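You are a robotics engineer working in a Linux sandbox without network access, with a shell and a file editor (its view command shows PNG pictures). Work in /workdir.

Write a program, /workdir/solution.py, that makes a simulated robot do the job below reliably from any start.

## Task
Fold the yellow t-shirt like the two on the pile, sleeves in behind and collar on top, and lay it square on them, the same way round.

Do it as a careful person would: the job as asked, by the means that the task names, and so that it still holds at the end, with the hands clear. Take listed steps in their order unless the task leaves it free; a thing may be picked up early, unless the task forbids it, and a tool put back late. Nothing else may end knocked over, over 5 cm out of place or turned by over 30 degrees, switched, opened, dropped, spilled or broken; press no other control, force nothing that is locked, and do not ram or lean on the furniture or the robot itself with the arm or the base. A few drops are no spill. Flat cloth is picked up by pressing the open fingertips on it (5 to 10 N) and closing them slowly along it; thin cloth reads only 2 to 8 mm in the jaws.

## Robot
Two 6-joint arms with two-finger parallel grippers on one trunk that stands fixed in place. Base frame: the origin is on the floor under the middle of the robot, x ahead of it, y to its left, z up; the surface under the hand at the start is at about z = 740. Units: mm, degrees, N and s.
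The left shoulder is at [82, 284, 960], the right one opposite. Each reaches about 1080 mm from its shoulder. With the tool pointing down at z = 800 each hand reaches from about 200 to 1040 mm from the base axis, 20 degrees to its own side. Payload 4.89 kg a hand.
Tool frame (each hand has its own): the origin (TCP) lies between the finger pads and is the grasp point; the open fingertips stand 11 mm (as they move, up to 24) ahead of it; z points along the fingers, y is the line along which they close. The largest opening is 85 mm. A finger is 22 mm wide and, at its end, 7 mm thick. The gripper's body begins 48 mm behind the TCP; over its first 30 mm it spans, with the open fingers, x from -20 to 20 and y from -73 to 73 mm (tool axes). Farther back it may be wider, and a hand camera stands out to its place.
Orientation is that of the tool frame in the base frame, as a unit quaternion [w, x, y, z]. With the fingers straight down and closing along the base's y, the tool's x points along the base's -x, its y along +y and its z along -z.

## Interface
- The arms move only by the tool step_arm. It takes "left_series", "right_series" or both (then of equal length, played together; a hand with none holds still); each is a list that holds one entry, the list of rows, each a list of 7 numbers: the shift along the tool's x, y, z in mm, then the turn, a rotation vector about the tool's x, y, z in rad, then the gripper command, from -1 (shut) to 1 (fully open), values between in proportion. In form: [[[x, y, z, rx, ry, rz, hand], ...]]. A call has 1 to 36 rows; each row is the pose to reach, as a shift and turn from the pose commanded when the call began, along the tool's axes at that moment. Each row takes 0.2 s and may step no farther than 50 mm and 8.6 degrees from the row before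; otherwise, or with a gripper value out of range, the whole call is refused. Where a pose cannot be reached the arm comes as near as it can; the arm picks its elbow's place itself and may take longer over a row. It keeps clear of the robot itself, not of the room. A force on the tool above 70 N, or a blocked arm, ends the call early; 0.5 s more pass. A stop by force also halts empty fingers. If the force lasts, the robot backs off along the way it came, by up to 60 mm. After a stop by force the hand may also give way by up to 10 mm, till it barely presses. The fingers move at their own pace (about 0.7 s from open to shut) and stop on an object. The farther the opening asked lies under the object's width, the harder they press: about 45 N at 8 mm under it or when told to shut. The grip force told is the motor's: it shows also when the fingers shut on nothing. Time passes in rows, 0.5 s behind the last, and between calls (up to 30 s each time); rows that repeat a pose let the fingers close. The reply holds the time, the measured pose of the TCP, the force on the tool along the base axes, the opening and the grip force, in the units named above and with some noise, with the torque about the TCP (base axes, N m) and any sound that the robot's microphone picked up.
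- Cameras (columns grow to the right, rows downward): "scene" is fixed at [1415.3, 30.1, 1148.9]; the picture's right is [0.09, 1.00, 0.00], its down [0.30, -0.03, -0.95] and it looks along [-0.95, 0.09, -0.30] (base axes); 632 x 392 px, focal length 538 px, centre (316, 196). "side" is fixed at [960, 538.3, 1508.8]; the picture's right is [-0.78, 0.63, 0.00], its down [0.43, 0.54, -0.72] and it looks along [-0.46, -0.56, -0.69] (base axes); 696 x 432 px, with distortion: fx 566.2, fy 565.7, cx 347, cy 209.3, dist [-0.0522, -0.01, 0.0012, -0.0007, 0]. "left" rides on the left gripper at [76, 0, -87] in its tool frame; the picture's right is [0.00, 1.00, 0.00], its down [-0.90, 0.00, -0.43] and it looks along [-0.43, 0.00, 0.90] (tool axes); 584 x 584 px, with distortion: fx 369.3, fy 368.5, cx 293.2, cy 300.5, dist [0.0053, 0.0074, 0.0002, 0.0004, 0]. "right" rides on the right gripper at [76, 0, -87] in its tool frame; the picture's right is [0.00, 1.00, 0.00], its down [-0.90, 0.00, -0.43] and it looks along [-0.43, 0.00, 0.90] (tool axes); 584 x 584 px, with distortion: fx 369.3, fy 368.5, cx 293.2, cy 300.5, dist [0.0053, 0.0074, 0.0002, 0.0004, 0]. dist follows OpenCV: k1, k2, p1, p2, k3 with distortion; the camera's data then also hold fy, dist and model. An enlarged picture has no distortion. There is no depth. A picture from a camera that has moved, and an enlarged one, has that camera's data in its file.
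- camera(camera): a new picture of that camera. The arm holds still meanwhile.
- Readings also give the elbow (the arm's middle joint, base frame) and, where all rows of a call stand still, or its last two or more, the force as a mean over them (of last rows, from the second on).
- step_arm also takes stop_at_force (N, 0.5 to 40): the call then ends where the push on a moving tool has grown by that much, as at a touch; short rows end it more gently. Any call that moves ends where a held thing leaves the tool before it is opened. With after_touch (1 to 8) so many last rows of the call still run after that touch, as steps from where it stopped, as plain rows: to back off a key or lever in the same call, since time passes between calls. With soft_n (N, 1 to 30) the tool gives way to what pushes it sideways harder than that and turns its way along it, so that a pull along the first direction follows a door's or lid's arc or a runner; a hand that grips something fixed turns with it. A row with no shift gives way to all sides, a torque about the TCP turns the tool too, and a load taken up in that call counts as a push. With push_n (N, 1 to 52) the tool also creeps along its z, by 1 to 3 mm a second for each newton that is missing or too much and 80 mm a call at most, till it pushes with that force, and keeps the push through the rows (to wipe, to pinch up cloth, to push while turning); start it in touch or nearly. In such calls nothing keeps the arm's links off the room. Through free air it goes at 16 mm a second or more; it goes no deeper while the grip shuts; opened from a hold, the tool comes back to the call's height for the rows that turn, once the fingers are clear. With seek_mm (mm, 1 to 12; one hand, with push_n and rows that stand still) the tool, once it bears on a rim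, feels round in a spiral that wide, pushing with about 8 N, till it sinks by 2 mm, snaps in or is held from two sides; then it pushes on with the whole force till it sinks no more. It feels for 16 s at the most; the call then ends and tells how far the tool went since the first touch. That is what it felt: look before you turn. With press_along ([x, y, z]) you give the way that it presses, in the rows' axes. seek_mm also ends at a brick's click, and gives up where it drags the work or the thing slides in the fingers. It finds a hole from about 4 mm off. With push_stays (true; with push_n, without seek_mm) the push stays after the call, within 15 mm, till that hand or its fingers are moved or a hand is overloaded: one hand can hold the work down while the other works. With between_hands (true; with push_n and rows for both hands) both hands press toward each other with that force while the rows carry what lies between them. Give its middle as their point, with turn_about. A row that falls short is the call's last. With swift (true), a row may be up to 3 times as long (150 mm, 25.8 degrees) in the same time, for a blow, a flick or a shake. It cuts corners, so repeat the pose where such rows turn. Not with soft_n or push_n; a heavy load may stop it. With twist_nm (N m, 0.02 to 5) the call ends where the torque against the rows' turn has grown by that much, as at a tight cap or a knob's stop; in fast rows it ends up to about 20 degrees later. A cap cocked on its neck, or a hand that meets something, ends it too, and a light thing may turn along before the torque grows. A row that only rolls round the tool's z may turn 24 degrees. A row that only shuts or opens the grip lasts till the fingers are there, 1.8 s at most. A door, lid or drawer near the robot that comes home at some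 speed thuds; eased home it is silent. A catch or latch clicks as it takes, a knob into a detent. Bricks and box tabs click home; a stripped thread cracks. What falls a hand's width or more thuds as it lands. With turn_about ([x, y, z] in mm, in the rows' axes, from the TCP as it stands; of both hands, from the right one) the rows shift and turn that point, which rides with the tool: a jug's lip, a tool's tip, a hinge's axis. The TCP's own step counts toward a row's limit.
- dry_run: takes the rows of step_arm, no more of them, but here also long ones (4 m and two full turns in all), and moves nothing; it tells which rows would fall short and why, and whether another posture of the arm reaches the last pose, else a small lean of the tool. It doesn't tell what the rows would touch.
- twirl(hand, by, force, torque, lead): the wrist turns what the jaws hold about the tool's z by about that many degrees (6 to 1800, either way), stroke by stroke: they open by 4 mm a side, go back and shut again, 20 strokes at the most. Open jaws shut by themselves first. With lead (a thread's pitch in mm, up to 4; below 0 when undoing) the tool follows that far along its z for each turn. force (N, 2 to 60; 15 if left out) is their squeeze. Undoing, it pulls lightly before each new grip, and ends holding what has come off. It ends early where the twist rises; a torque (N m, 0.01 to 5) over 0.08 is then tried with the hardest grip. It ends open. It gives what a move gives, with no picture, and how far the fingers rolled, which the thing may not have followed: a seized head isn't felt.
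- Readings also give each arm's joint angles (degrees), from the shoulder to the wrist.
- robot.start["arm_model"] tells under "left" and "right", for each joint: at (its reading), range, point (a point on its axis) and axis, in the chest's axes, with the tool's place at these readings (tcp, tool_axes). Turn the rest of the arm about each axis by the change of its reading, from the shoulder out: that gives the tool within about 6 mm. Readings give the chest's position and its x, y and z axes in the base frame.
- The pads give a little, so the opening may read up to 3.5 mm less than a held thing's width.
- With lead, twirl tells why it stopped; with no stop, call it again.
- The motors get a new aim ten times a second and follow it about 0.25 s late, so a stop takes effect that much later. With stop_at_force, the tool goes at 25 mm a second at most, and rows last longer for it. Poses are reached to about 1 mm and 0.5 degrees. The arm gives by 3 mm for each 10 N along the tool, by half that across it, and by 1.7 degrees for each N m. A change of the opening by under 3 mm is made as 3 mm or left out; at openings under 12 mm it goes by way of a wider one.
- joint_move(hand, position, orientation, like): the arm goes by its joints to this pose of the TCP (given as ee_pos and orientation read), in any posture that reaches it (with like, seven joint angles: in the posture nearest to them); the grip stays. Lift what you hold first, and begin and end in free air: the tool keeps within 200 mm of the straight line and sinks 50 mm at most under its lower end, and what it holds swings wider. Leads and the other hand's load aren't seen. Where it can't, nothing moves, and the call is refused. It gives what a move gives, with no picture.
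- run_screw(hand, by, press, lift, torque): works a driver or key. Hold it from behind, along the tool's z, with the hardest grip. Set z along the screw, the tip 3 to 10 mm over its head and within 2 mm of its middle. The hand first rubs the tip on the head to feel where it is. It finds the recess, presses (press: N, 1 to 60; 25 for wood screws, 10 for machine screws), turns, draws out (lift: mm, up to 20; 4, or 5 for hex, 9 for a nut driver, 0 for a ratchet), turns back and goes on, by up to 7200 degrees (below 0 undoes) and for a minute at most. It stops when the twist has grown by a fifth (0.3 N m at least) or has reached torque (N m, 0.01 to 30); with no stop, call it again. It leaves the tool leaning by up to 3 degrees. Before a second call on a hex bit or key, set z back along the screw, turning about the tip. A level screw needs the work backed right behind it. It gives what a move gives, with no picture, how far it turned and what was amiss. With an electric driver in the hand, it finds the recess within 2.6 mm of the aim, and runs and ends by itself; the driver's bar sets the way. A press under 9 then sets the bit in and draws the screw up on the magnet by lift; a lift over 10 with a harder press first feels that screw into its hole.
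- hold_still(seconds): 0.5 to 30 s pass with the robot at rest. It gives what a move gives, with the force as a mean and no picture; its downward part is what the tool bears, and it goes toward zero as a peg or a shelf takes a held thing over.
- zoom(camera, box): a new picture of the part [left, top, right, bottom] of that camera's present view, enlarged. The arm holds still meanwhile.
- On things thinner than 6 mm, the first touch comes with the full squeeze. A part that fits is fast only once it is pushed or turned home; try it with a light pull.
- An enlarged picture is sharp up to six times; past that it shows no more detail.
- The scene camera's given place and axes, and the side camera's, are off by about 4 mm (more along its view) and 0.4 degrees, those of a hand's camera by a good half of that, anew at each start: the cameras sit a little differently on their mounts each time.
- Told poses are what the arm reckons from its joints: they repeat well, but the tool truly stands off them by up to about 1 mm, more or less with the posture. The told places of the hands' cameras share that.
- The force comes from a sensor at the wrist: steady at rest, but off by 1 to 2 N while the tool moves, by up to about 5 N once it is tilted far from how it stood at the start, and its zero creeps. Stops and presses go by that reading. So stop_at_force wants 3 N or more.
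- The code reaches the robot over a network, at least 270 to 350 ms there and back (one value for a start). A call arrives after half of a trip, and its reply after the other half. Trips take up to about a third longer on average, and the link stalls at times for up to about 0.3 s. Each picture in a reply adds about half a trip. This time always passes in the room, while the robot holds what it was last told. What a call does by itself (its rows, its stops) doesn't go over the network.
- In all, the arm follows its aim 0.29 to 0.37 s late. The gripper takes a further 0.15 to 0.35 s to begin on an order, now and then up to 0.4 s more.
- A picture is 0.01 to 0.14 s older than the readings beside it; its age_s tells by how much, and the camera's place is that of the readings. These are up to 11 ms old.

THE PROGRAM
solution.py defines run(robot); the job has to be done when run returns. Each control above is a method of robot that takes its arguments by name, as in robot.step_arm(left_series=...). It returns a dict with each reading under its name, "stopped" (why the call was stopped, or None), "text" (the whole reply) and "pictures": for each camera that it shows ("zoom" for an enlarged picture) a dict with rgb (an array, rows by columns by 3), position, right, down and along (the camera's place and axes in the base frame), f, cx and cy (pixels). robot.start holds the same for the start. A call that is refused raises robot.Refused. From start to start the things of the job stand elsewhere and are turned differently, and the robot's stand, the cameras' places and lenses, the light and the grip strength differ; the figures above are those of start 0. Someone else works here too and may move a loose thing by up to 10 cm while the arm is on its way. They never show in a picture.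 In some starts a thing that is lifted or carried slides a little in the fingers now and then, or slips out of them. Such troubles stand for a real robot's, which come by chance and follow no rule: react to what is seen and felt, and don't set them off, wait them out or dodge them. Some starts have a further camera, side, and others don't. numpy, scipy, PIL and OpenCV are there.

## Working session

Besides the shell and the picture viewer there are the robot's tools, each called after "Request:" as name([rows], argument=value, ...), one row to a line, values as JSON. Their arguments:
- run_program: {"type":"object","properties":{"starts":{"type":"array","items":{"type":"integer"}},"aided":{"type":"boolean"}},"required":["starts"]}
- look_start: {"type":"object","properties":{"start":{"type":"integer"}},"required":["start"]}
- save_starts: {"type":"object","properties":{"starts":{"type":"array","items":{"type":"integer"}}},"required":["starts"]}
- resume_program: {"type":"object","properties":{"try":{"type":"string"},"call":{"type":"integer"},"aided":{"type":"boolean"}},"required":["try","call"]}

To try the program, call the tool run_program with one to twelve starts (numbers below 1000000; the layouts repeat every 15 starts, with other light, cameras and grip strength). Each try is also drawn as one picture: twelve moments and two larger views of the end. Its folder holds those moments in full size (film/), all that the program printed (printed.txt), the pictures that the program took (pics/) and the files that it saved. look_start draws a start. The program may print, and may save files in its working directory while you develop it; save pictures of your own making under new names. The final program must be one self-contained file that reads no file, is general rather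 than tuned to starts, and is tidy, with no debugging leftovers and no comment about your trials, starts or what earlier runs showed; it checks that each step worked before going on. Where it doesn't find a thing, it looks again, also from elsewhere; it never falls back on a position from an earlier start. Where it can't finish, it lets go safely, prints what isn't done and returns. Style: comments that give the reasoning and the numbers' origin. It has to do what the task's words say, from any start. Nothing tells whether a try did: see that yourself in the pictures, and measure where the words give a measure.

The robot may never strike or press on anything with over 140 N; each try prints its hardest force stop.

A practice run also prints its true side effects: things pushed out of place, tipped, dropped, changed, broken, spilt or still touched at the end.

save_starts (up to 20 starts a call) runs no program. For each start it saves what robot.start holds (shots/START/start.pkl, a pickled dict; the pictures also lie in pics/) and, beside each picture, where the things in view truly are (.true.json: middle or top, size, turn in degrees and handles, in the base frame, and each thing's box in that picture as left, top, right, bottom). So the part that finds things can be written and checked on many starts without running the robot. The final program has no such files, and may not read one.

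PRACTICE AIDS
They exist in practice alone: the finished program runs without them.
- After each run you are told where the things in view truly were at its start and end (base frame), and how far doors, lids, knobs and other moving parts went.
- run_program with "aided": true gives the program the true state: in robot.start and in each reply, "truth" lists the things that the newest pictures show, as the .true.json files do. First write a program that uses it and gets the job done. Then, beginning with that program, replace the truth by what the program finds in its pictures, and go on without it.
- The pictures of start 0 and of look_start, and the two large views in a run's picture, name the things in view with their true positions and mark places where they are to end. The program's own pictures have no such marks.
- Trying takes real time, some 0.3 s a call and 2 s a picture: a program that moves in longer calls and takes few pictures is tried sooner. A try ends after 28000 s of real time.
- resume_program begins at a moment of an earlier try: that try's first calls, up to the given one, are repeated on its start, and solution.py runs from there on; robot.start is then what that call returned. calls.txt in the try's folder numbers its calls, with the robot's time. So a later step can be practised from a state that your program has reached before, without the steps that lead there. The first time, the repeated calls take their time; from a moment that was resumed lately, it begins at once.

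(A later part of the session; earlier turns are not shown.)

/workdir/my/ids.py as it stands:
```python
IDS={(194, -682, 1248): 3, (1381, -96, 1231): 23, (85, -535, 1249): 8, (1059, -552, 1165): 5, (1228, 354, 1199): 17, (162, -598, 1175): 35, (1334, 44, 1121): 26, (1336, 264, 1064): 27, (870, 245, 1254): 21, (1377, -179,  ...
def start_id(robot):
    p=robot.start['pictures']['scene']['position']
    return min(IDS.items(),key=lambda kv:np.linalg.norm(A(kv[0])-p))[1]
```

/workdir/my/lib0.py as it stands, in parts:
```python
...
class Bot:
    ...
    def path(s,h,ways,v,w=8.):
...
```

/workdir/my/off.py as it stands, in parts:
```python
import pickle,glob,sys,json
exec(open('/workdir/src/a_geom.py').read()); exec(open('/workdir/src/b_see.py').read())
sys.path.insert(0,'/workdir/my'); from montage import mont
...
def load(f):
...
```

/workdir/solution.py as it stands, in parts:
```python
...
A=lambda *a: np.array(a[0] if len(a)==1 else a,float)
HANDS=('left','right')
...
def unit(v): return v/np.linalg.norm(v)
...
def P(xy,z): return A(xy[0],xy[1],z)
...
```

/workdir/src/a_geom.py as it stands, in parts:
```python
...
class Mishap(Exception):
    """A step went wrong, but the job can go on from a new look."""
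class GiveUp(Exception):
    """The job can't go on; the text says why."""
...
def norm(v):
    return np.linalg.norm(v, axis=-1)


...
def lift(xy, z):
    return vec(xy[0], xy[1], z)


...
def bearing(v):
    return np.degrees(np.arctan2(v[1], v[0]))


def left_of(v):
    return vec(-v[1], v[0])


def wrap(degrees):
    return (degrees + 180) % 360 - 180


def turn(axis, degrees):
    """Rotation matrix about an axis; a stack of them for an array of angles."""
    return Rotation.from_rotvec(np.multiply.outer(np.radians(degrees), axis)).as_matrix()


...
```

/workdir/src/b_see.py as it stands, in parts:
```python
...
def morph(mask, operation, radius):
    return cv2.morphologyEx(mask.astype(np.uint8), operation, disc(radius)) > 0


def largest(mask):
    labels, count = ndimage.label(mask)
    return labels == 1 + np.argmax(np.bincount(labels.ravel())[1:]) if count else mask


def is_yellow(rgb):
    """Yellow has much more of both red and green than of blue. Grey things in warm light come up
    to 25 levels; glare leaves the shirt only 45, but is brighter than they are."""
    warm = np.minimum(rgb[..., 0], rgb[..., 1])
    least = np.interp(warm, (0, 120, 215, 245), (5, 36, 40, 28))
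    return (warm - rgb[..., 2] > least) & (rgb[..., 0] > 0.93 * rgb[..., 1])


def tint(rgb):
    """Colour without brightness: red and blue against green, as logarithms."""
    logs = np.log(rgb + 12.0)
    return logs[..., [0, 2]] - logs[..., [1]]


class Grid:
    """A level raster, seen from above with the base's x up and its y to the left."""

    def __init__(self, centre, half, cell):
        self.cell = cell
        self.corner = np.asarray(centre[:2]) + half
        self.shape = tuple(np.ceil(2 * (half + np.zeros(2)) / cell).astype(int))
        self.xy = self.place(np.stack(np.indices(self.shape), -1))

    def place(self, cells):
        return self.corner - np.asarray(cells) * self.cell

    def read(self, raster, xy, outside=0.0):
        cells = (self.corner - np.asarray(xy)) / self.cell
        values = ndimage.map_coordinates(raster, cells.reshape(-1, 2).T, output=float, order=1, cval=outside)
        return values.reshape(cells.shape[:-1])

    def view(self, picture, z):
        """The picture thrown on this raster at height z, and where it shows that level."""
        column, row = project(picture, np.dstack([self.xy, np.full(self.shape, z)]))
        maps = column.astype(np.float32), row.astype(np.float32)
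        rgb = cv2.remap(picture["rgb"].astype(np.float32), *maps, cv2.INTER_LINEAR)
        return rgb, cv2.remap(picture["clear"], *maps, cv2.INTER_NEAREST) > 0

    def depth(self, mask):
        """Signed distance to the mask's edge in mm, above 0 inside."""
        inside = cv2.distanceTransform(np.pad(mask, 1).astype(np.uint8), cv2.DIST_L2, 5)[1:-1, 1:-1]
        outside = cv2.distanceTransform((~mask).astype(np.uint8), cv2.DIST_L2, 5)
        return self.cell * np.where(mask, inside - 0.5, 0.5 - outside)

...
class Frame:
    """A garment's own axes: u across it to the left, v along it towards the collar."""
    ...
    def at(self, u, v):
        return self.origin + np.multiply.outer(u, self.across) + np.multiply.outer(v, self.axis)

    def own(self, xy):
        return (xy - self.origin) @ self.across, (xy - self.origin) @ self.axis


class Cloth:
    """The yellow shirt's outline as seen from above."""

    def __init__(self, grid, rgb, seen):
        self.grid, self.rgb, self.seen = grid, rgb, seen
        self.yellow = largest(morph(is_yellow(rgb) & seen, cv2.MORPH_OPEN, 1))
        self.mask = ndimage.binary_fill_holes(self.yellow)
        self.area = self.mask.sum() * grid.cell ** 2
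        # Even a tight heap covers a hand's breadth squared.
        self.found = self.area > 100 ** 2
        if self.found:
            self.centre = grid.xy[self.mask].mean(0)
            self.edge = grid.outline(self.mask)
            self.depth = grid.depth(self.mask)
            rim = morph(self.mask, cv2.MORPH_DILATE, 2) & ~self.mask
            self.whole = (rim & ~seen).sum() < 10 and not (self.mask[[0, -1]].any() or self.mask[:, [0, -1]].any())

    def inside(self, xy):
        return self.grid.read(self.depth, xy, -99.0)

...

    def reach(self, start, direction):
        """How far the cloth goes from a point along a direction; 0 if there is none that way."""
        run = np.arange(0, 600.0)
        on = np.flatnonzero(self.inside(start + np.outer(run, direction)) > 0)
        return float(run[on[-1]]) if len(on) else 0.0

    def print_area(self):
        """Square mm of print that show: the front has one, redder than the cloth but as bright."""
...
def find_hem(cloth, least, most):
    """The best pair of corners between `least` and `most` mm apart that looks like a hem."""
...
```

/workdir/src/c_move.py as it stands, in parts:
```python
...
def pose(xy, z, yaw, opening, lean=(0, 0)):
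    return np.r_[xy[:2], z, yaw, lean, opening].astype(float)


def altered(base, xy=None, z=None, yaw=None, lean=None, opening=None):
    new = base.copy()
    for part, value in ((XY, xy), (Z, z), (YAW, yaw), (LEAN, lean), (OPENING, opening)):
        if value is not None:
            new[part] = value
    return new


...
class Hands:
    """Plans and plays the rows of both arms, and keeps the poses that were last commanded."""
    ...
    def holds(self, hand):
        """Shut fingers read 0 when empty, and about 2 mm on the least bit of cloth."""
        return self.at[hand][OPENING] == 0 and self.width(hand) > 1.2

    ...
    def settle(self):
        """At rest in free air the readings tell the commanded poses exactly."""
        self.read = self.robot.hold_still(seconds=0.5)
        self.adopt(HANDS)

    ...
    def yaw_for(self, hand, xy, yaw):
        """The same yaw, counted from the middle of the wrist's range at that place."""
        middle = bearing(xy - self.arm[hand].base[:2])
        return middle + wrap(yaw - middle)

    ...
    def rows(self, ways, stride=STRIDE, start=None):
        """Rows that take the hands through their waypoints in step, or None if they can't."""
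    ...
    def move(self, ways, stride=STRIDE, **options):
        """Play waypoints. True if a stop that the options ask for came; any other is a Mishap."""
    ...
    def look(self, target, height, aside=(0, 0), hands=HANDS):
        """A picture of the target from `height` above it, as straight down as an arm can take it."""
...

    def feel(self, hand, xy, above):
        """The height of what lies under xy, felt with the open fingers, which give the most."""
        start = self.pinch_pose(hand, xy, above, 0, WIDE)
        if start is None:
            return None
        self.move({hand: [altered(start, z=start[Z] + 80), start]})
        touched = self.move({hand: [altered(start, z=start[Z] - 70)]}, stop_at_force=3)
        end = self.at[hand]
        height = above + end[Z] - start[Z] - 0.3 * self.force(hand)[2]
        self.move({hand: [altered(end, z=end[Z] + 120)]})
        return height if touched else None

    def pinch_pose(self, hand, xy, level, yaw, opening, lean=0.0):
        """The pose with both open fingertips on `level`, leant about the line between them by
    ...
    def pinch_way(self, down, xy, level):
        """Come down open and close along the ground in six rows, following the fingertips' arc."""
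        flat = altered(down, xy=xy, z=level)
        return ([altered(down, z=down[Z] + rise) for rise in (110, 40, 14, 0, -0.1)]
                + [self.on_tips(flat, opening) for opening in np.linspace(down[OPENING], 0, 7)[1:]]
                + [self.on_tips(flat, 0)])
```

```bash
cd /workdir; python3 - <<'E'
s=open('src/b_see.py').read()
a=s.index('def tint'); b=s.index('class Grid')
s=s[:a]+'''def is_red(rgb):
    """Red, with green and blue about level: that leaves out wood and the shirt's orange print."""
    red, green, blue = np.moveaxis(rgb, -1, 0)
    return (red > 1.3 * np.maximum(green, blue) + 10) & (green - blue < 0.17 * red)


def is_green(rgb):
    """Glare adds to all colours alike, so the table keeps its 15 to 40 levels of green over red."""
    return (rgb[..., 1] - rgb[..., 0] > 8) & (rgb[..., 1] > rgb[..., 2]) & (rgb[..., 1] > 75)


'''+s[b:]
a=s.index('class Cloth'); b=s.index('        self.mask = ndimage.binary_fill_holes')
s=s[:a]+'''class Grip:
    """A place to pinch. The fingers close across `inward`, the way from there into the cloth."""

    def __init__(self, xy, inward, opening, merit=0.0):
        self.xy, self.inward, self.opening, self.merit = xy, unit(inward), opening, merit


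class Cloth:
    """The yellow shirt's outline at height z: what no picture shows to be anything else."""

    def __init__(self, grid, pictures, z):
        views = [grid.view(picture, z) for picture in pictures]
        self.grid, (self.rgb, seen) = grid, views[0]
        yellow = np.all([is_yellow(rgb) | ~shown for rgb, shown in views[1:]], 0)
        self.yellow = largest(morph(yellow & is_yellow(self.rgb) & seen, cv2.MORPH_OPEN, 1))
'''+s[b:]
a=s.index('    def reach(self')
s=s[:a]+'''    def ends(self):
        """Grips on the parts that stick out, with more merit the narrower they are."""
        before, after = np.roll(self.edge, 33, 0), np.roll(self.edge, -33, 0)
        out = self.edge - (before + after) / 2
        convex = out[:, 0] * (after - before)[:, 1] > out[:, 1] * (after - before)[:, 0]
        # 66 mm along the outline to each side: 0 on a straight edge, 0.3 at a square corner and
        # 0.6 at the end of a sleeve.
        narrow = ndimage.gaussian_filter1d(np.where(convex, 1 - norm(after - before) / 132, 0), 2, mode="wrap")
        grips = []
        for k in np.flatnonzero((narrow == ndimage.maximum_filter1d(narrow, 41, mode="wrap")) & (narrow > 0.08)):
            inward = -unit(out[k])
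            xy, across = self.edge[k] + 22 * inward, left_of(inward)
            to_left, to_right = (min(self.run(xy, side * across), 32) for side in (1, -1))
            grips.append(Grip(xy + across * (to_left - to_right) / 2, inward,
                              np.clip(to_left + to_right + 16, 48, 66), narrow[k]))
        return grips

    def run(self, start, direction):
        """How far the cloth goes on unbroken from a point along a direction."""
        return float(np.argmin(self.inside(start + np.outer(np.arange(600.0), direction)) > 0))

'''+s[a:]
s+='''

class Pile:
    """The top shirt of the pile: its middle, its size and the way to its collar."""

    def __init__(self, grid, picture, top):
        rgb, seen = grid.view(picture, top - 6)      # its rounded rim makes the outline
        mask = ndimage.binary_fill_holes(largest(morph(is_red(rgb) & seen, cv2.MORPH_OPEN, 2)))
        self.found = mask.sum() * grid.cell ** 2 > 120 ** 2
        if not self.found:
            return
        self.top = top
        self.whole = not (morph(mask, cv2.MORPH_DILATE, 3) & ~seen).any()
        middle, size, angle = cv2.minAreaRect(grid.outline(mask).astype(np.float32))
        self.width, self.length = sorted(size)
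        frame = Frame(middle, way(angle + (0 if size[0] > size[1] else 90)))
        # The neckband's seams are the only dark lines well inside the outline.
        light = rgb.sum(-1)
        lines = np.clip(cv2.GaussianBlur(light, (0, 0), 8 / grid.cell) - cv2.GaussianBlur(light, (0, 0), 1), 4, None)
        u, v = frame.own(grid.xy)
        band = (grid.depth(mask) > 10) & (abs(u) < self.width / 3) & (abs(v) > self.length / 5)
        self.contrast = lines[band & (v > 0)].mean() / lines[band & (v < 0)].mean()
        self.frame = Frame(middle, frame.axis * (1 if self.contrast > 1 else -1))

    def distance(self, xy):
        """Mm outside the pile; the shirt underneath may stand out by 12."""
        u, v = self.frame.own(xy)
        du, dv = abs(u) - self.width / 2 - 12, abs(v) - self.length / 2 - 12
        return np.hypot(np.maximum(du, 0), np.maximum(dv, 0)) + np.minimum(np.maximum(du, dv), 0)
'''
open('src/b_see.py','w').write(s)
E
cat > src/d_job.py <<'E'


# ---------------------------------------------------------------- the job

PRESS = 1.3          # mm that the fingertips are sent under the table top: 5 to 10 N on the cloth
HANG = 410.0         # the shirt's length: what hangs under the hands when they hold its hem


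def over(value):
    return np.maximum(value, 0)


class Job:
    def __init__(self, robot):
        self.hands = Hands(robot)
        self.level = TABLE
        self.last_grips = []

    # ------------------------------------------------------------ finding things

    def survey(self):
        """Map the table, and find the shirt and the pile on it."""
        hands, pictures = self.hands, []
        self.room = Grid(vec(650, -100), vec(600, 1100), 5.0)
        home = {hand: hands.at[hand][1] for hand in HANDS}
        # Looking down and ahead is enough as a rule; then to either side.
        for yaw, lean in ((0, -20), (0, 15), (40, 10), (-40, 10)):
            hands.move({hand: [pose((470, home[hand]), TABLE + 510, yaw, WIDE, lean * way(yaw))] for hand in HANDS})
            hands.settle()
            pictures += [hands.picture(hand) for hand in HANDS]
            if len(pictures) > 2 and self.map_table(pictures):
                break
        else:
            raise GiveUp("the yellow shirt and the pile were not both found")
        self.coarse = Grid(vec(600, -100), vec(460, 900), 20.0)
        self.low = {hand: self.lean_needed(hand, TABLE + 10) for hand in HANDS}
        self.high = {hand: self.lean_needed(hand, TABLE + HANG + 15) for hand in HANDS}
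        self.main = min(HANDS, key=lambda hand: norm(self.pile_at - hands.arm[hand].base[:2]))
        self.find_pile(TABLE + 40)
        hands.ground = lambda xy: np.where(self.pile.distance(xy) < 20, self.pile.top, self.level)
        top = hands.feel(self.main, self.pile.frame.origin, TABLE + 85)
        if top is None:
            raise GiveUp("the top of the pile was not felt")
        self.pile.top = top
        # A bare spot, near where the work will be.
        xy = self.room.xy
        bare = (self.table > 80) & (self.pile.distance(xy) > 90) & (norm(xy - self.shirt_at) > 280)
        level = hands.feel(self.main, xy[bare][np.argmin(norm(xy[bare] - vec(480, self.pile_at[1])))], TABLE + 25)
        if level is None:
            raise GiveUp("the table was not felt")
        self.level = level

    def map_table(self, pictures):
        views = [self.room.view(picture, TABLE + 10) for picture in pictures]
        green, yellow, red = (morph(np.any([test(rgb) & seen for rgb, seen in views], 0), cv2.MORPH_OPEN, 2)
                              for test in (is_green, is_yellow, is_red))
        green = np.any([is_green(rgb) & seen for rgb, seen in (self.room.view(p, TABLE) for p in pictures)], 0)
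        green = largest(morph(morph(green, cv2.MORPH_CLOSE, 2), cv2.MORPH_OPEN, 3))
        if not green.any():
            return False
        hull = cv2.fillConvexPoly(np.zeros(green.shape, np.uint8), cv2.convexHull(cv2.findNonZero(green.astype(np.uint8))), 1) > 0
        yellow, red = largest(yellow & hull), largest(red & hull)
        if min(yellow.sum(), red.sum()) * self.room.cell ** 2 < 120 ** 2:
            return False
        self.shirt_at, self.pile_at = self.room.xy[yellow].mean(0), self.room.xy[red].mean(0)
        self.table = self.room.depth(ndimage.binary_fill_holes(morph(green | yellow | red, cv2.MORPH_CLOSE, 4)))
        return True

    def lean_needed(self, hand, z):
        """A map of the lean that the hand needs to be at height z; 500 where none will do."""
        xy = self.coarse.xy.reshape(-1, 2)
        out = xy - self.hands.arm[hand].base[:2]
        needed = np.full(len(xy), 500.0)
        for lean in sorted(range(-42, 67, 6), key=abs):
            rest = np.flatnonzero(needed == 500)
            poses = np.zeros((len(rest), 7))
            poses[:, XY], poses[:, Z], poses[:, YAW] = xy[rest], z, bearing(out[rest].T) - 90 * np.sign(self.hands.arm[hand].base[1])
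            poses[:, LEAN] = lean * out[rest] / norm(out[rest])[:, None]
            needed[rest[self.hands.can(hand, poses)]] = abs(lean)
        return needed.reshape(self.coarse.shape)

    def find_pile(self, top):
        for height in (380, 520, 620):
            picture = self.hands.look(lift(self.pile_at, top), height, hands=(self.main,))
            pile = Pile(Grid(self.pile_at, 300, 1.0), picture, top)
            if pile.found:
                self.pile_at = pile.frame.origin
                if pile.whole and norm(self.pile_at - pile_aim(picture, top)) < 1e9:
                    self.pile = pile
                    return
        raise GiveUp("the pile was not found")

    def by_reach(self, xy):
        return sorted(HANDS, key=lambda hand: self.coarse.read(self.low[hand], xy, 500) - 15 * (hand == self.main))

    def see_shirt(self, height=620):
        """The whole shirt from above, looked for anew if it is not where it was."""
        for _ in range(3):
            picture = self.hands.look(lift(self.shirt_at, self.level), height, hands=self.by_reach(self.shirt_at))
            cloth = Cloth(Grid(self.shirt_at, 400, 2.0), [picture], self.level + 5)
            cloth.picture = picture
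            if cloth.found:
                off, self.shirt_at = norm(cloth.centre - self.shirt_at), cloth.centre
                if cloth.whole and off < 130:
                    return cloth
            height = 680
        raise GiveUp("the yellow shirt is not in sight")

    # ------------------------------------------------------------ opening it out

    def open_out(self):
        """Lift and lay the shirt until it lies flat on its front; gives its outline and hem."""
        for _ in range(10):
            try:
                cloth = self.see_shirt()
                hem = next((hem for hem in find_hem(cloth, 240, 350) if hem.fault < 2.6), None)
                if hem and self.is_flat(cloth, hem) and not self.is_face_up(cloth, hem):
                    return cloth, hem
                if not (hem and self.lay_by_hem(cloth, hem)):
                    self.lay_by_ends(cloth)
            except Mishap as mishap:
                self.put_down(mishap)
        raise GiveUp("the shirt could not be laid out flat")

    def is_flat(self, cloth, hem):
        return False

    def is_face_up(self, cloth, hem):
        return cloth.run(hem.frame.at(0, 15), hem.frame.axis) > 340 and cloth.print_area() > 500

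    def lay_by_hem(self, cloth, hem):
        along = hem.line[1]
        grips = [Grip(hem.corner[side] + side * 16 * along + 10 * left_of(along), side * along, 42) for side in (1, -1)]
        # Laid on away from its collar it keeps the same side down; laid towards it, it turns over.
        heading = bearing(hem.frame.axis) + (0 if self.is_face_up(cloth, hem) else 180)
        return self.lay_out(grips, hem.width - 30, HANG, [0 if abs(wrap(heading)) < 120 else 180], heading)

    def lay_by_ends(self, cloth):
        # Views from both sides cut away what a tall heap hides of the table between its limbs.
        target, pictures = lift(cloth.centre, self.level), [cloth.picture]
        for side in (1, -1):
            aside = vec(-60, 170 * side)
            pictures.append(self.hands.look(target, 430, aside, self.by_reach(cloth.centre + aside)))
        cloth = Cloth(Grid(cloth.centre, 400, 2.0), pictures, self.level + 6)
        if not cloth.found:
            return
        pairs = [pair for pair in itertools.combinations(cloth.ends(), 2) if norm(pair[0].xy - pair[1].xy) > 150]

        def merit(pair):
            again = all(any(norm(grip.xy - xy) < 60 for xy in self.last_grips) for grip in pair)
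            return sum(grip.merit for grip in pair) + min(norm(pair[0].xy - pair[1].xy), 320) / 500 - again

        for pair in sorted(pairs, key=merit, reverse=True)[:3]:
            if self.lay_out(pair, 400, 330, [180, 0]):
                return
        self.drag(cloth)

    def places_to_lay(self, span, length, headings, by_hem):
        """Where the hands could end a lay, best first: (cost, their middle, the way they go)."""
        ends, found = self.coarse.xy.reshape(-1, 2), []
        for (rank, wanted), off in itertools.product(enumerate(headings), range(-40, 41, 10)):
            frame = Frame((0, 0), -way(wanted + off))

            def on_table(u, v):
                return self.room.read(self.table, ends + frame.at(u, v), -99)

            def lean(maps, hand, u, v):
                return self.coarse.read(maps[hand], ends + frame.at(u, v), 500)

            # Costs count as degrees of lean.
            cost = 0.15 * abs(off) + 40 * rank + 0.01 * norm(ends - self.pile_at)
            outline = ([(160, 0), (160, 200), (210, 320), (150, 385), (60, 410), (0, 0)] if by_hem else
                       [(span / 2, 0), (170, 160), (170, length), (60, length), (60, 0)])
            for (u, v), side in itertools.product(outline, (1, -1)):
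                cost += 0.25 * over(20 - on_table(side * u, v)) + over(-10 - on_table(side * u, v))
                cost += 1.5 * over(30 - self.pile.distance(ends + frame.at(side * u, v)))
            for u in (-150, -50, 50, 150):
                cost += 0.03 * over(-on_table(u, length + 60))
                cost += 0.1 * over(-self.pile.distance(ends + frame.at(u, length + 50)))
            for hand, side in zip(HANDS, np.sign(frame.across[1]) * vec(1, -1)):
                cost += 0.5 * lean(self.low, hand, side * span / 2, 0) + 0.2 * lean(self.high, hand, side * span / 2, length + 60)
                # What is to be pinched next has to be within easy reach.
                cost += (0.7 * (lean(self.low, self.main, side * 190, 320) + lean(self.low, self.main, side * 150, 0))
                         if by_hem else 0.7 * lean(self.low, hand, side * 150, length))
            found += [(cost[k], ends[k], wanted + off) for k in np.argsort(cost)[:3]]
        return sorted(found, key=lambda place: place[0])

    def lay_way(self, end, heading, span, length, yaws):
        """Both hands' waypoints, from where the shirt hangs just clear of the table to its release.
        They go down at 30 degrees until its end trails, then at 45, at which it lies down without
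        being dragged or left slack."""
        ahead, ways = way(heading), {}
        across = left_of(ahead) * np.sign(ahead[0])
        for hand, side in zip(HANDS, (1, -1)):
            xy, yaw = end + side * across * span / 2, bearing(-side * across) + yaws[hand]
            ways[hand] = [pose(xy - back * ahead, self.level + height, yaw, opening, -lean * ahead)
                          for back, height, lean, opening in (
                              (length + 60, length + 15, 15, 0), (length - 55, length - 50, 20, 0),
                              (40, 50, 28, 0), (0, 15, 28, 0), (0, 15, 28, 32), (-18, 40, 20, 32), (-18, 130, 0, 32))]
        return ways

    def lay_out(self, grips, span, length, headings, natural=None):
        """Lift the shirt by two grips, pull it taut between them and lay it down. False if the
        hands can't. `natural` is the heading that leaves the wanted side down with no turn."""
        hands, level = self.hands, self.level - PRESS
        apart = norm(grips[0].xy - grips[1].xy)
        for cost, end, heading in self.places_to_lay(span, length, headings, natural is not None)[:12]:
            across = left_of(way(heading)) * np.sign(way(heading)[0])
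            if natural is None:
                sideways = across
            else:
                sideways = turn(UP, natural - heading)[:2, :2] @ across
            pair = dict(zip(HANDS, sorted(grips, key=lambda grip: -grip.xy @ sideways)))
            for flips in ((0, 0), (180, 0), (0, -180), (180, -180)):
                yaws = dict(zip(HANDS, flips))
                down = {hand: hands.pinch_pose(hand, grip.xy, level, bearing(grip.inward) + yaws[hand], grip.opening)
                        for hand, grip in pair.items()}
                if any(start is None for start in down.values()):
                    continue
                pinch = {hand: hands.pinch_way(down[hand], pair[hand].xy, level) for hand in HANDS}
                narrow = self.lay_way(end, heading, min(apart, span), length, yaws)
                # Up first, so that the cloth leaves the table before it is carried anywhere near the pile.
                carry = {}
                for hand in HANDS:
                    first, last = pinch[hand][-1], narrow[hand][0]
                    middle = altered(0.7 * first + 0.3 * last, z=self.level + 0.85 * length, opening=0)
                    carry[hand] = [altered(first, z=first[Z] + 30), middle, last]
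                wide = self.lay_way(end, heading, span + 20, length, yaws)
                if hands.rows({hand: pinch[hand] + carry[hand] + wide[hand] for hand in HANDS}):
                    self.log("lay", cost, end, heading, flips)
                    break
            else:
                continue
            break
        else:
            return False
        self.last_grips = [grip.xy for grip in grips]
        hands.move(pinch)
        if not all(map(hands.holds, HANDS)):
            raise Mishap("a pinch missed the cloth")
        self.shirt_at = end - way(heading) * length / 2
        hands.move(carry)
        for far in (span + 30, span + 130):
            ways = {hand: way_[:1] for hand, way_ in self.lay_way(end, heading, far, length, yaws).items()}
            if not hands.rows(ways) or hands.move(ways, stride=12, stop_at_force=3):
                break
        span = norm(hands.at["left"][XY] - hands.at["right"][XY]) - 6
        hands.move(self.lay_way(end, heading, span, length, yaws), stride=42)
        self.last_grips = [hands.at[hand][XY] for hand in HANDS]
        return True

    def drag(self, cloth):
        """With one hand, draw the shirt out by an end to where both can work on it."""
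        hands, level = self.hands, self.level - PRESS
        for grip in sorted(cloth.ends(), key=lambda grip: -grip.merit):
            for hand, flip in itertools.product(self.by_reach(grip.xy), (0, 180)):
                down = hands.pinch_pose(hand, grip.xy, level, bearing(grip.inward) + flip, grip.opening)
                if down is not None and hands.rows({hand: hands.pinch_way(down, grip.xy, level)}):
                    hands.move({hand: hands.pinch_way(down, grip.xy, level)})
                    self.put_down(None)
                    return
        raise GiveUp("no part of the shirt is within reach")

    def put_down(self, mishap):
        """Lay down whatever still hangs from a hand, drawn out along the table, and open up."""
        hands = self.hands
        self.log("put down", mishap)
        holding = [hand for hand in HANDS if hands.holds(hand)]
        for hand in HANDS:
            if hand not in holding[-1:] and hands.at[hand][OPENING] == 0:
                now = altered(hands.at[hand], opening=50)
                hands.move({hand: [now, altered(now, z=max(now[Z], self.level + 150))]})
        if holding:
            hand = holding[-1]
            _, end, heading = self.places_to_lay(400, 200, [180], False)[0]
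            middle, across = end - 100 * way(heading), left_of(way(heading)) * np.sign(way(heading)[0])
            side = across * (1 if hand == "left" else -1)
            self.shirt_at = middle
            yaw = hands.yaw_for(hand, middle, bearing(-side))
            now = hands.at[hand]
            for back, height in ((240, 480), (120, 420), (0, 380), (-100, 300)):
                way_ = [altered(now, z=max(now[Z], self.level + 200)),
                        pose(middle - back * side, self.level + height, yaw, 0),
                        pose(middle + 190 * side, self.level + 45, yaw, 0), pose(middle + 220 * side, self.level + 15, yaw, 0)]
                way_ += [altered(way_[-1], opening=45), altered(way_[-1], z=self.level + 140, opening=45)]
                if hands.rows({hand: way_}):
                    try:
                        hands.move({hand: way_})
                    except Mishap as second:
                        self.put_down(second)
                    return
            raise GiveUp("the shirt can't be laid down")
E
python3 - <<'E'
s=open('/workdir/src/d_job.py').read()
s=s.replace(" and norm(self.pile_at - pile_aim(picture, top)) < 1e9","")
open('/workdir/src/d_job.py','w').write(s)
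E
cat > my/dev.py <<'E'

# ======================= dev harness
import time, pickle, traceback
LOG=open('log.txt','a',buffering=1)
def log(*a): print(*[np.round(x,1).tolist() if isinstance(x,(np.ndarray,float)) else x for x in a],file=LOG)
Job.log=staticmethod(log)
class TimeUp(BaseException): pass
class Spy:
    def __init__(s,robot,limit):
        s.r=robot; s.start=robot.start; s.Refused=robot.Refused; s.n=0; s.t=robot.start.get('t',0); s.limit=limit; s.y=None; s.pile=None; s.calls=0; s.t0=time.time(); s.note(robot.start)
    def note(s,r):
        for t in r.get('truth',[]) or []:
            if 'yellow' in t['name']: s.y=t
            if 'red' in t['name']: s.pile=t
    def step_arm(s,**k):
        if s.t>s.limit: raise TimeUp()
        t0=time.time(); r=s.r.step_arm(**k); s.t=r['t']; s.calls+=1
        m=f"t={r['t']:.1f} #{s.calls} real={time.time()-t0:.0f}"
        for h in HANDS:
            if h+'_series' in k: m+=f" | {h[0]}{len(k[h+'_series'][0])} {np.round(r[h+'_ee_pos']).astype(int).tolist()} F={r[h+'_contact_force']} w={r[h+'_grip_width']}"
        log(m,(r['stopped'] or '')[:90]); return r
    def hold_still(s,**k):
        s.calls+=1; r=s.r.hold_still(**k); s.t=r['t']; return r
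    def camera(s,**k):
        s.calls+=1; r=s.r.camera(**k); s.note(r); return r
    def __getattr__(s,n): return getattr(s.r,n)
TAG=['s']
_pic=Hands.picture
def _picture(self,hand):
    p=_pic(self,hand); s=self.robot; s.n+=1
    name=f'p{s.n:02d}_{TAG[0]}'
    pickle.dump({'pic':{**p,'rgb':cv2.imencode('.png',p['rgb'])[1],'clear':cv2.imencode('.png',p['clear'])[1].ravel()},'truth':s.y,'pile':s.pile,'t':s.t},open(name+'.pkl','wb'))
    if s.y: log('pic',name,f'#{s.calls}',{k:s.y.get(k) for k in('own_corners','neck','top_z','lies_open')})
    else: log('pic',name,f'#{s.calls}')
    return p
Hands.picture=_picture
E
cat > my/fake.py <<'E'
"""kinematic stand-in for smoke tests; the shirt is a scripted polygon"""
import pickle,sys,os,numpy as np,cv2,json,glob
from scipy.spatial.transform import Rotation as Ro
EDGE={0:(80,255),1:(-370,265),2:(-70,215),3:(-170,300),4:(-220,260),5:(30,200),7:(330,210),8:(-170,290),9:(-230,295),10:(20,200),11:(30,205),12:(-120,245),13:(330,200),14:(40,205)}
HP={0:(801,66,839,-186,-93),1:(752,-403,778,-673,-74),2:(703,-82,740,-361,-90),3:(844,-177,880,-485,-69),4:(794,-222,828,-521,-88),5:(708,26,791,-253,-112),7:(733,359,750,60,-90),8:(842,-171,807,-482,-105),9:(836,-206,840,-520,-90),10:(743,20,766,-286,-95),11:(736,29,746,-256,-82),12:(759,-105,808,-429,-114),13:(696,330,749,60,-64),14:(774,52,777,-283,-72)}
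HEAP=[(135,40),(135,-20),(85,-55),(40,-115),(-35,-135),(-38,-85),(30,-72),(-40,-70),(-135,-70),(-140,-20),(-110,15),(-50,15),(-90,45),(-55,62),(-15,50),(-70,125),(-45,145),(30,105)]
LAY1=[(0,210),(35,215),(45,165),(290,155),(290,-155),(45,-165),(35,-215),(0,-210)]
FLAT=[(0,155),(240,158),(310,210),(370,170),(410,60),(390,0),(410,-60),(370,-170),(310,-210),(240,-158),(0,-155)]
class Fake:
    class Refused(Exception): pass
    def __init__(s,n):
        s.start=pickle.load(open(f'/workdir/shots/{n}/start.pkl','rb')); s.L=n%15; s.t=0; s.stage=0
        s.p={h:np.array(s.start[h+'_ee_pos']) for h in('left','right')}; s.R={h:Ro.from_quat(np.roll(s.start[h+'_orientation'],-1)).as_matrix() for h in s.p}; s.w={h:85. for h in s.p}
        s.poly=np.array(HEAP)+HP[s.L][:2]; s.frame=None
    def rd(s,st=None):
        r={'t':s.t,'stopped':st,'text':''}
        for h in s.p: r.update({h+'_ee_pos':s.p[h].tolist(),h+'_orientation':np.roll(Ro.from_matrix(s.R[h]).as_quat(),1).tolist(),h+'_grip_width':max(4,round(s.w[h],1)),h+'_contact_force':[0,0,0]})
        return r
    def hold_still(s,seconds): s.t+=seconds+.4; return s.rd()
    def step_arm(s,left_series=None,right_series=None,stop_at_force=None,**k):
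        S={h:np.array(x[0]) for h,x in(('left',left_series),('right',right_series)) if x}; p0=dict(s.p); R0=dict(s.R); s.t+=.85
        for a in S.values():
            assert 1<=len(a)<=36; b=np.vstack([np.zeros(7),a]); assert np.linalg.norm(np.diff(b[:,:3],axis=0),axis=1).max()<=50
            assert np.degrees((Ro.from_rotvec(b[:-1,3:6]).inv()*Ro.from_rotvec(b[1:,3:6])).magnitude()).max()<=8.6
        for i in range(len(a)):
            s.t+=.2; was=all(w<1 for w in s.w.values()); prev=(s.p['left']+s.p['right'])/2
            for h,a in S.items(): s.p[h]=p0[h]+R0[h]@a[i,:3]; s.R[h]=R0[h]@Ro.from_rotvec(a[i,3:6]).as_matrix(); s.w[h]=(a[i,6]+1)*42.5
            mid=(s.p['left']+s.p['right'])/2
            if was and mid[2]>1000: s.hi=mid
            if was and s.w['left']>1:
                s.stage+=1; d=(s.p['left']-s.p['right'])[:2]; d/=np.linalg.norm(d); v=np.array([-d[1],d[0]]); v*=np.sign(v@(s.hi-mid)[:2])
                s.poly=np.array([mid[:2]+v*(x-15)+d*y for x,y in(LAY1 if s.stage==1 else FLAT)]); s.frame=(mid[:2]-15*v,v,d)
            if stop_at_force:
                if len(S)==2 and np.linalg.norm(s.p['left']-s.p['right'])>(410 if s.stage==0 else 288): return s.rd('force')
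                if len(S)==1:
                    h=list(S)[0]; z=782 if np.linalg.norm(s.p[h][:2]-HP[s.L][2:4])<90 else 740
                    if s.p[h][2]-11<z: s.p[h][2]=z+11; return s.rd('force')
        return s.rd()
    def camera(s,camera):
        R=s.R[camera]; P=dict(position=s.p[camera]+R@[76,0,-87],right=R[:,1],down=R@[-.902,0,-.432],along=R@[-.432,0,.902],f=369.,cx=292.,cy=292.)
        im=np.zeros((584,584,3),np.uint8)+110
        def poly(q,z,c,line=False):
            q=np.array(q,float); q=np.vstack([np.linspace(a,b,30) for a,b in zip(q,np.roll(q,-1,0))]); X=np.c_[q,np.full(len(q),z)]-P['position']; d=np.maximum(X@P['along'],20)
            u=(np.c_[292+369*X@P['right']/d,292+369*X@P['down']/d]*8).astype(np.int32)
            cv2.polylines(im,[u],False,c,2,8,3) if line else cv2.fillPoly(im,[u],c,8,3)
        ye,xe=EDGE[s.L]; poly([(xe,ye),(xe+270,ye),(xe+270,ye+130),(xe+820,ye+130),(xe+820,ye-1200),(xe,ye-1200)],740,(130,170,145))
        a=np.radians(HP[s.L][4]+90); v=np.array([np.cos(a),np.sin(a)]); u=np.array([-v[1],v[0]]); c=np.array(HP[s.L][2:4])
        poly([c+i*114*v+j*94*u for i,j in((1,1),(1,-1),(-1,-1),(-1,1))],776,(230,100,90)); poly([c+95*v+45*u,c+65*v,c+95*v-45*u],776,(170,70,60),True)
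        poly(s.poly,744,(250,230,100)); P['rgb']=im; s.t+=.5
        r={'pictures':{camera:P}}
        if s.stage>1:
            o,v,d=s.frame; r['truth']=[{'name':'yellow t-shirt','own_corners':[[*(o+v*x+d*y),745] for x,y in((0,155),(0,-155),(310,-210),(310,210))],'neck':[*(o+v*388),745]}]
        return r
if __name__=='__main__':
    os.makedirs('/tmp/fk',exist_ok=True); os.chdir('/tmp/fk'); src=open('/workdir/solution.py').read()
    import time
    for n in map(int,sys.argv[1].split(',')):
        os.system('rm -f /tmp/fk/*'); G={'__name__':'sol'}; exec(compile(src,'/workdir/solution.py','exec'),G); f=Fake(n); t0=time.time(); G['run'](f)
        print('== start',n,'sim',round(f.t),'cpu',round(time.time()-t0,1))
        if os.path.exists('log.txt'): print(''.join(l[:200]+('\n' if len(l)>200 else '') for l in open('log.txt') if len(sys.argv)>2 or not l.startswith(('t=','pic'))),end='')
E
cat > my/e7.py <<'E'
def run(robot):
    spy=Spy(robot,170); job=Job(spy); sid=start_id(robot); log('start',sid)
    try:
        job.survey(); log('pile',job.pile.frame.origin,bearing(job.pile.frame.axis),job.pile.width,job.pile.length,job.pile.top,job.pile.contrast,'level',job.level,spy.pile and (spy.pile['centre'],spy.pile['yaw']))
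        TAG[0]='o'
        Job.is_flat=lambda s,c,h: (log('flat?',h.fault,h.width,c.area/1000,c.run(h.frame.at(0,15),h.frame.axis)+15,c.print_area()),c.area>118000)[1]
        cloth,hem=job.open_out()
    except TimeUp: log('time up')
    except Exception: log(traceback.format_exc())
E
cat > my/mk.sh <<'E'
#!/bin/bash
cd /workdir; cat src/[a-z]_*.py > solution.py
if [ -n "$1" ]; then cat my/dev.py >> solution.py; sed 's/A(kv\[0\])/np.array(kv[0])/' my/ids.py >> solution.py; cat my/$1.py >> solution.py; fi
E
chmod +x my/mk.sh; my/mk.sh e7; python3 my/fake.py 0 v
```

```text
== start 0 sim 19 cpu 0.6
start 0
t=2.0 #1 real=0 | l6 [478, 376, 1273] F=[0, 0, 0] w=85.0 | r6 [478, -184, 1273] F=[0, 0, 0] w=85.0 
pic p01_s #3
pic p02_s #4
t=5.8 #5 real=0 | l5 [464, 376, 1273] F=[0, 0, 0] w=85.0 | r5 [464, -184, 1273] F=[0, 0, 0] w=85.0 
pic p03_s #7
pic p04_s #8
t=10.3 #9 real=0 | r9 [839, -208, 1073] F=[0, 0, 0] w=85.0 
pic p05_s #11
t=13.8 #12 real=0 | r6 [840, -186, 836] F=[0, 0, 0] w=85.0 
t=15.0 #13 real=0 | r2 [840, -186, 793] F=[0, 0, 0] w=85.0 force
t=16.5 #14 real=0 | r3 [840, -186, 913] F=[0, 0, 0] w=85.0 
t=19.3 #15 real=0 | r10 [480, -185, 776] F=[0, 0, 0] w=85.0 
Traceback (most recent call last):
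  File "/workdir/solution.py", line 1015, in run
    job.survey(); log('pile',job.pile.frame.origin,bearing(job.pile.frame.axis),job.pile.width,job.pile.length,job.pile.top,job.pile.contrast,'level',job.level,spy.pile and (spy.pile['centre'],spy.pil
    ~~~~~~~~~~^^
  File "/workdir/solution.py", line 727, in survey
    level = hands.feel(self.main, xy[bare][np.argmin(norm(xy[bare] - vec(480, self.pile_at[1])))], TABLE + 25)
  File "/workdir/solution.py", line 648, in feel
    touched = self.move({hand: [altered(start, z=start[Z] - 70)]}, stop_at_force=3)
  File "/workdir/solution.py", line 570, in move
    raise Mishap("a pose is out of reach")
sol.Mishap: a pose is out of reach
```

```bash
cd /workdir; python3 - <<'E'
s=open('src/c_move.py').read()
s=s.replace('''    def feel(self, hand, xy, above):
        """The height of what lies under xy, felt with the open fingers, which give the most."""
        start =''','''    def feel(self, hand, xy, about):
        """The height of what lies under xy, felt with the open fingers, which give the most."""
        above = about + 30
        start =''').replace("z=start[Z] - 70)]}, stop_at_force","z=start[Z] - 55)]}, stop_at_force")
open('src/c_move.py','w').write(s)
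s=open('src/d_job.py').read()
s=s.replace("self.pile.frame.origin, TABLE + 85)","self.pile.frame.origin, self.pile.top)").replace("))], TABLE + 25)","))], TABLE)")
open('src/d_job.py','w').write(s)
E
my/mk.sh e7; python3 my/fake.py 0 v;  python3 my/fake.py 1,2,3,4,5,7,8,9,10,11,12,13,14
```

```text
== start 0 sim 81 cpu 1.4
start 0
t=2.0 #1 real=0 | l6 [478, 376, 1273] F=[0, 0, 0] w=85.0 | r6 [478, -184, 1273] F=[0, 0, 0] w=85.0 
pic p01_s #3
pic p02_s #4
t=5.8 #5 real=0 | l5 [464, 376, 1273] F=[0, 0, 0] w=85.0 | r5 [464, -184, 1273] F=[0, 0, 0] w=85.0 
pic p03_s #7
pic p04_s #8
t=10.3 #9 real=0 | r9 [839, -208, 1073] F=[0, 0, 0] w=85.0 
pic p05_s #11
t=13.8 #12 real=0 | r6 [840, -186, 821] F=[0, 0, 0] w=85.0 
t=15.0 #13 real=0 | r2 [840, -186, 793] F=[0, 0, 0] w=85.0 force
t=16.5 #14 real=0 | r3 [840, -186, 913] F=[0, 0, 0] w=85.0 
t=19.3 #15 real=0 | r10 [480, -185, 781] F=[0, 0, 0] w=85.0 
t=20.6 #16 real=0 | r2 [480, -185, 751] F=[0, 0, 0] w=85.0 force
t=22.0 #17 real=0 | r3 [480, -185, 871] F=[0, 0, 0] w=85.0 
pile [839.7, -185.8] -3.0 190.6 230.6 782.0 0.3807058 level 740.0 None
t=24.9 #18 real=0 | r10 [687, -44, 1278] F=[0, 0, 0] w=85.0 
pic p06_o #20
t=29.1 #21 real=0 | l10 [809, 202, 1081] F=[0, 0, 0] w=85.0 
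pic p07_o #23
t=32.4 #24 real=0 | r5 [809, -72, 1081] F=[0, 0, 0] w=85.0 
pic p08_o #26
lay 7.5 [320.0, -220.0] 190 (0, 0)
t=38.3 #27 real=0 | l18 [760, 186, 763] F=[0, 0, 0] w=4 | r18 [786, -39, 763] F=[0, 0, 0] w=4 
t=42.1 #28 real=0 | l15 [678, -42, 1108] F=[0, 0, 0] w=4 | r15 [718, -265, 1108] F=[0, 0, 0] w=4 
t=44.8 #29 real=0 | l9 [661, 58, 1108] F=[0, 0, 0] w=4 | r9 [735, -365, 1108] F=[0, 0, 0] w=4 force
t=49.6 #30 real=0 | l20 [265, -14, 894] F=[0, 0, 0] w=32.0 | r20 [339, -432, 894] F=[0, 0, 0] w=32.0 
t=52.5 #31 real=0 | l10 [265, 146, 1144] F=[0, 0, 0] w=32.0 | r10 [339, -432, 894] F=[0, 0, 0] w=32.0 
t=55.9 #32 real=0 | r13 [534, -191, 1257] F=[0, 0, 0] w=85.0 
pic p09_o #34
flat? 0.5 316.4 97.9 289.0 0.0
lay 5.6 [700.0, -320.0] 10 (0, 0)
t=63.2 #35 real=0 | l25 [544, -35, 763] F=[0, 0, 0] w=4 | r25 [600, -304, 763] F=[0, 0, 0] w=4 
t=67.2 #36 real=0 | l16 [219, -265, 1188] F=[0, 0, 0] w=4 | r16 [267, -536, 1188] F=[0, 0, 0] w=4 
t=68.3 #37 real=0 | l2 [218, -255, 1188] F=[0, 0, 0] w=4 | r2 [269, -546, 1188] F=[0, 0, 0] w=4 force
t=73.7 #38 real=0 | l23 [693, -174, 894] F=[0, 0, 0] w=32.0 | r23 [743, -459, 894] F=[0, 0, 0] w=32.0 
t=76.6 #39 real=0 | l10 [693, -14, 1144] F=[0, 0, 0] w=32.0 | r10 [743, -459, 894] F=[0, 0, 0] w=32.0 
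t=80.0 #40 real=0 | r13 [550, -356, 1257] F=[0, 0, 0] w=85.0 
pic p10_o #42 {'own_corners': [[np.float64(697.1012796652591), np.float64(-161.76963723163067), 745], [np.float64(752.6951918882656), np.float64(-466.7439261868484), 745], [np.float64(457.584338972613
flat? 0.3 311.6 132.5 389.0 0.0
== start 1 sim 171 cpu 17.5
start 1
pile [778.3, -673.0] 16.1 190.2 230.3 782.0 2.5403922 level 740.0 None
put down None
put down None
put down None
put down None
put down None
time up
== start 2 sim 82 cpu 1.7
start 2
pile [740.0, -361.0] 0.0 190.0 228.0 782.0 2.45102 level 740.0 None
lay 32.6 [580.0, -440.0] 210 (0, 0)
flat? 0.5 316.4 97.8 290.0 0.0
lay 11.3 [620.0, -100.0] 40 (0, 0)
flat? 0.3 311.8 132.4 390.0 0.0
== start 3 sim 82 cpu 1.3
start 3
pile [880.6, -485.1] 21.0 190.3 230.3 782.0 2.5943637 level 740.0 None
lay 11.1 [320.0, -400.0] 180 (0, 0)
flat? 0.5 316.3 97.8 289.0 0.0
lay 11.4 [740.0, -220.0] 30 (0, 0)
flat? 0.3 311.5 132.5 391.0 0.0
== start 4 sim 84 cpu 2.2
start 4
pile [828.7, -521.1] 2.0 190.8 230.8 782.0 2.6147776 level 740.0 None
lay 12.1 [280.0, -440.0] 180 (0, 0)
flat? 0.6 316.2 98.1 289.0 0.0
lay 27.2 [760.0, -240.0] 30 (0, 0)
flat? 0.3 311.5 132.6 391.0 0.0
== start 5 sim 80 cpu 2.5
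start 5
pile [791.0, -252.9] -21.9 190.2 230.3 782.0 0.39298093 level 740.0 None
lay 8.5 [300.0, -340.0] 190 (0, 0)
flat? 0.5 316.3 98.0 289.0 0.0
lay 10.3 [680.0, 20.0] 40 (0, 0)
flat? 0.3 311.8 132.3 389.0 0.0
== start 7 sim 82 cpu 1.4
start 7
pile [750.1, 59.7] 0.0 190.6 230.0 782.0 2.5206206 level 740.0 None
lay 8.1 [240.0, 20.0] 180 (0, 0)
flat? 0.5 315.9 97.8 289.0 0.0
lay 9.7 [640.0, -200.0] -40 (0, 0)
flat? 0.3 311.5 132.3 390.0 0.0
== start 8 sim 81 cpu 1.4
start 8
pile [807.2, -482.1] -14.9 190.2 230.4 782.0 0.3948138 level 740.0 None
lay 18.3 [300.0, -400.0] 180 (0, 0)
flat? 0.5 316.5 98.0 289.0 0.0
lay 13.3 [700.0, -180.0] 40 (0, 0)
flat? 0.3 311.7 132.4 390.0 0.0
== start 9 sim 82 cpu 2.5
start 9
pile [840.7, -520.1] 0.0 190.0 230.0 782.0 2.6027756 level 740.0 None
lay 19.0 [320.0, -440.0] 180 (0, 0)
flat? 0.5 316.4 97.9 288.0 0.0
lay 42.2 [760.0, -260.0] 30 (0, 0)
flat? 0.3 311.5 132.6 391.0 0.0
== start 10 sim 82 cpu 2.0
start 10
pile [766.3, -285.9] -5.0 190.4 230.6 782.0 0.394187 level 740.0 None
lay 15.0 [380.0, -220.0] 220 (0, 0)
flat? 0.5 316.3 97.6 290.0 0.0
lay 8.9 [660.0, -20.0] 40 (0, 0)
flat? 0.3 311.7 132.4 391.0 0.0
== start 11 sim 82 cpu 1.8
start 11
pile [746.4, -255.9] 8.0 190.4 230.9 782.0 2.5521362 level 740.0 None
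lay 25.5 [620.0, -360.0] 220 (0, 0)
flat? 0.6 316.0 97.7 290.0 0.0
lay 6.8 [900.0, -180.0] 20 (0, 0)
flat? 0.3 312.2 132.6 391.0 0.0
== start 12 sim 81 cpu 1.4
start 12
pile [808.2, -429.1] -24.1 189.9 230.2 782.0 0.39125955 level 740.0 None
lay 9.6 [300.0, -420.0] 190 (0, 0)
flat? 0.5 316.3 98.0 290.0 0.0
lay 10.3 [700.0, -140.0] 40 (0, 0)
flat? 0.3 311.6 132.4 390.0 0.0
== start 13 sim 82 cpu 1.4
start 13
pile [749.6, 59.8] 26.0 190.3 230.2 782.0 2.5533137 level 740.0 None
lay 8.2 [240.0, -20.0] 180 (0, 0)
flat? 0.5 316.0 97.8 289.0 0.0
lay 10.8 [620.0, -240.0] -40 (0, 0)
flat? 0.3 311.8 132.4 391.0 0.0
== start 14 sim 81 cpu 2.1
start 14
pile [777.3, -282.9] 18.0 190.3 230.4 782.0 2.5300794 level 740.0 None
lay 19.5 [300.0, -180.0] 170 (0, 0)
flat? 0.5 316.2 97.9 290.0 0.0
lay 9.5 [640.0, -20.0] 40 (0, 0)
flat? 0.3 311.6 132.3 390.0 0.0
```

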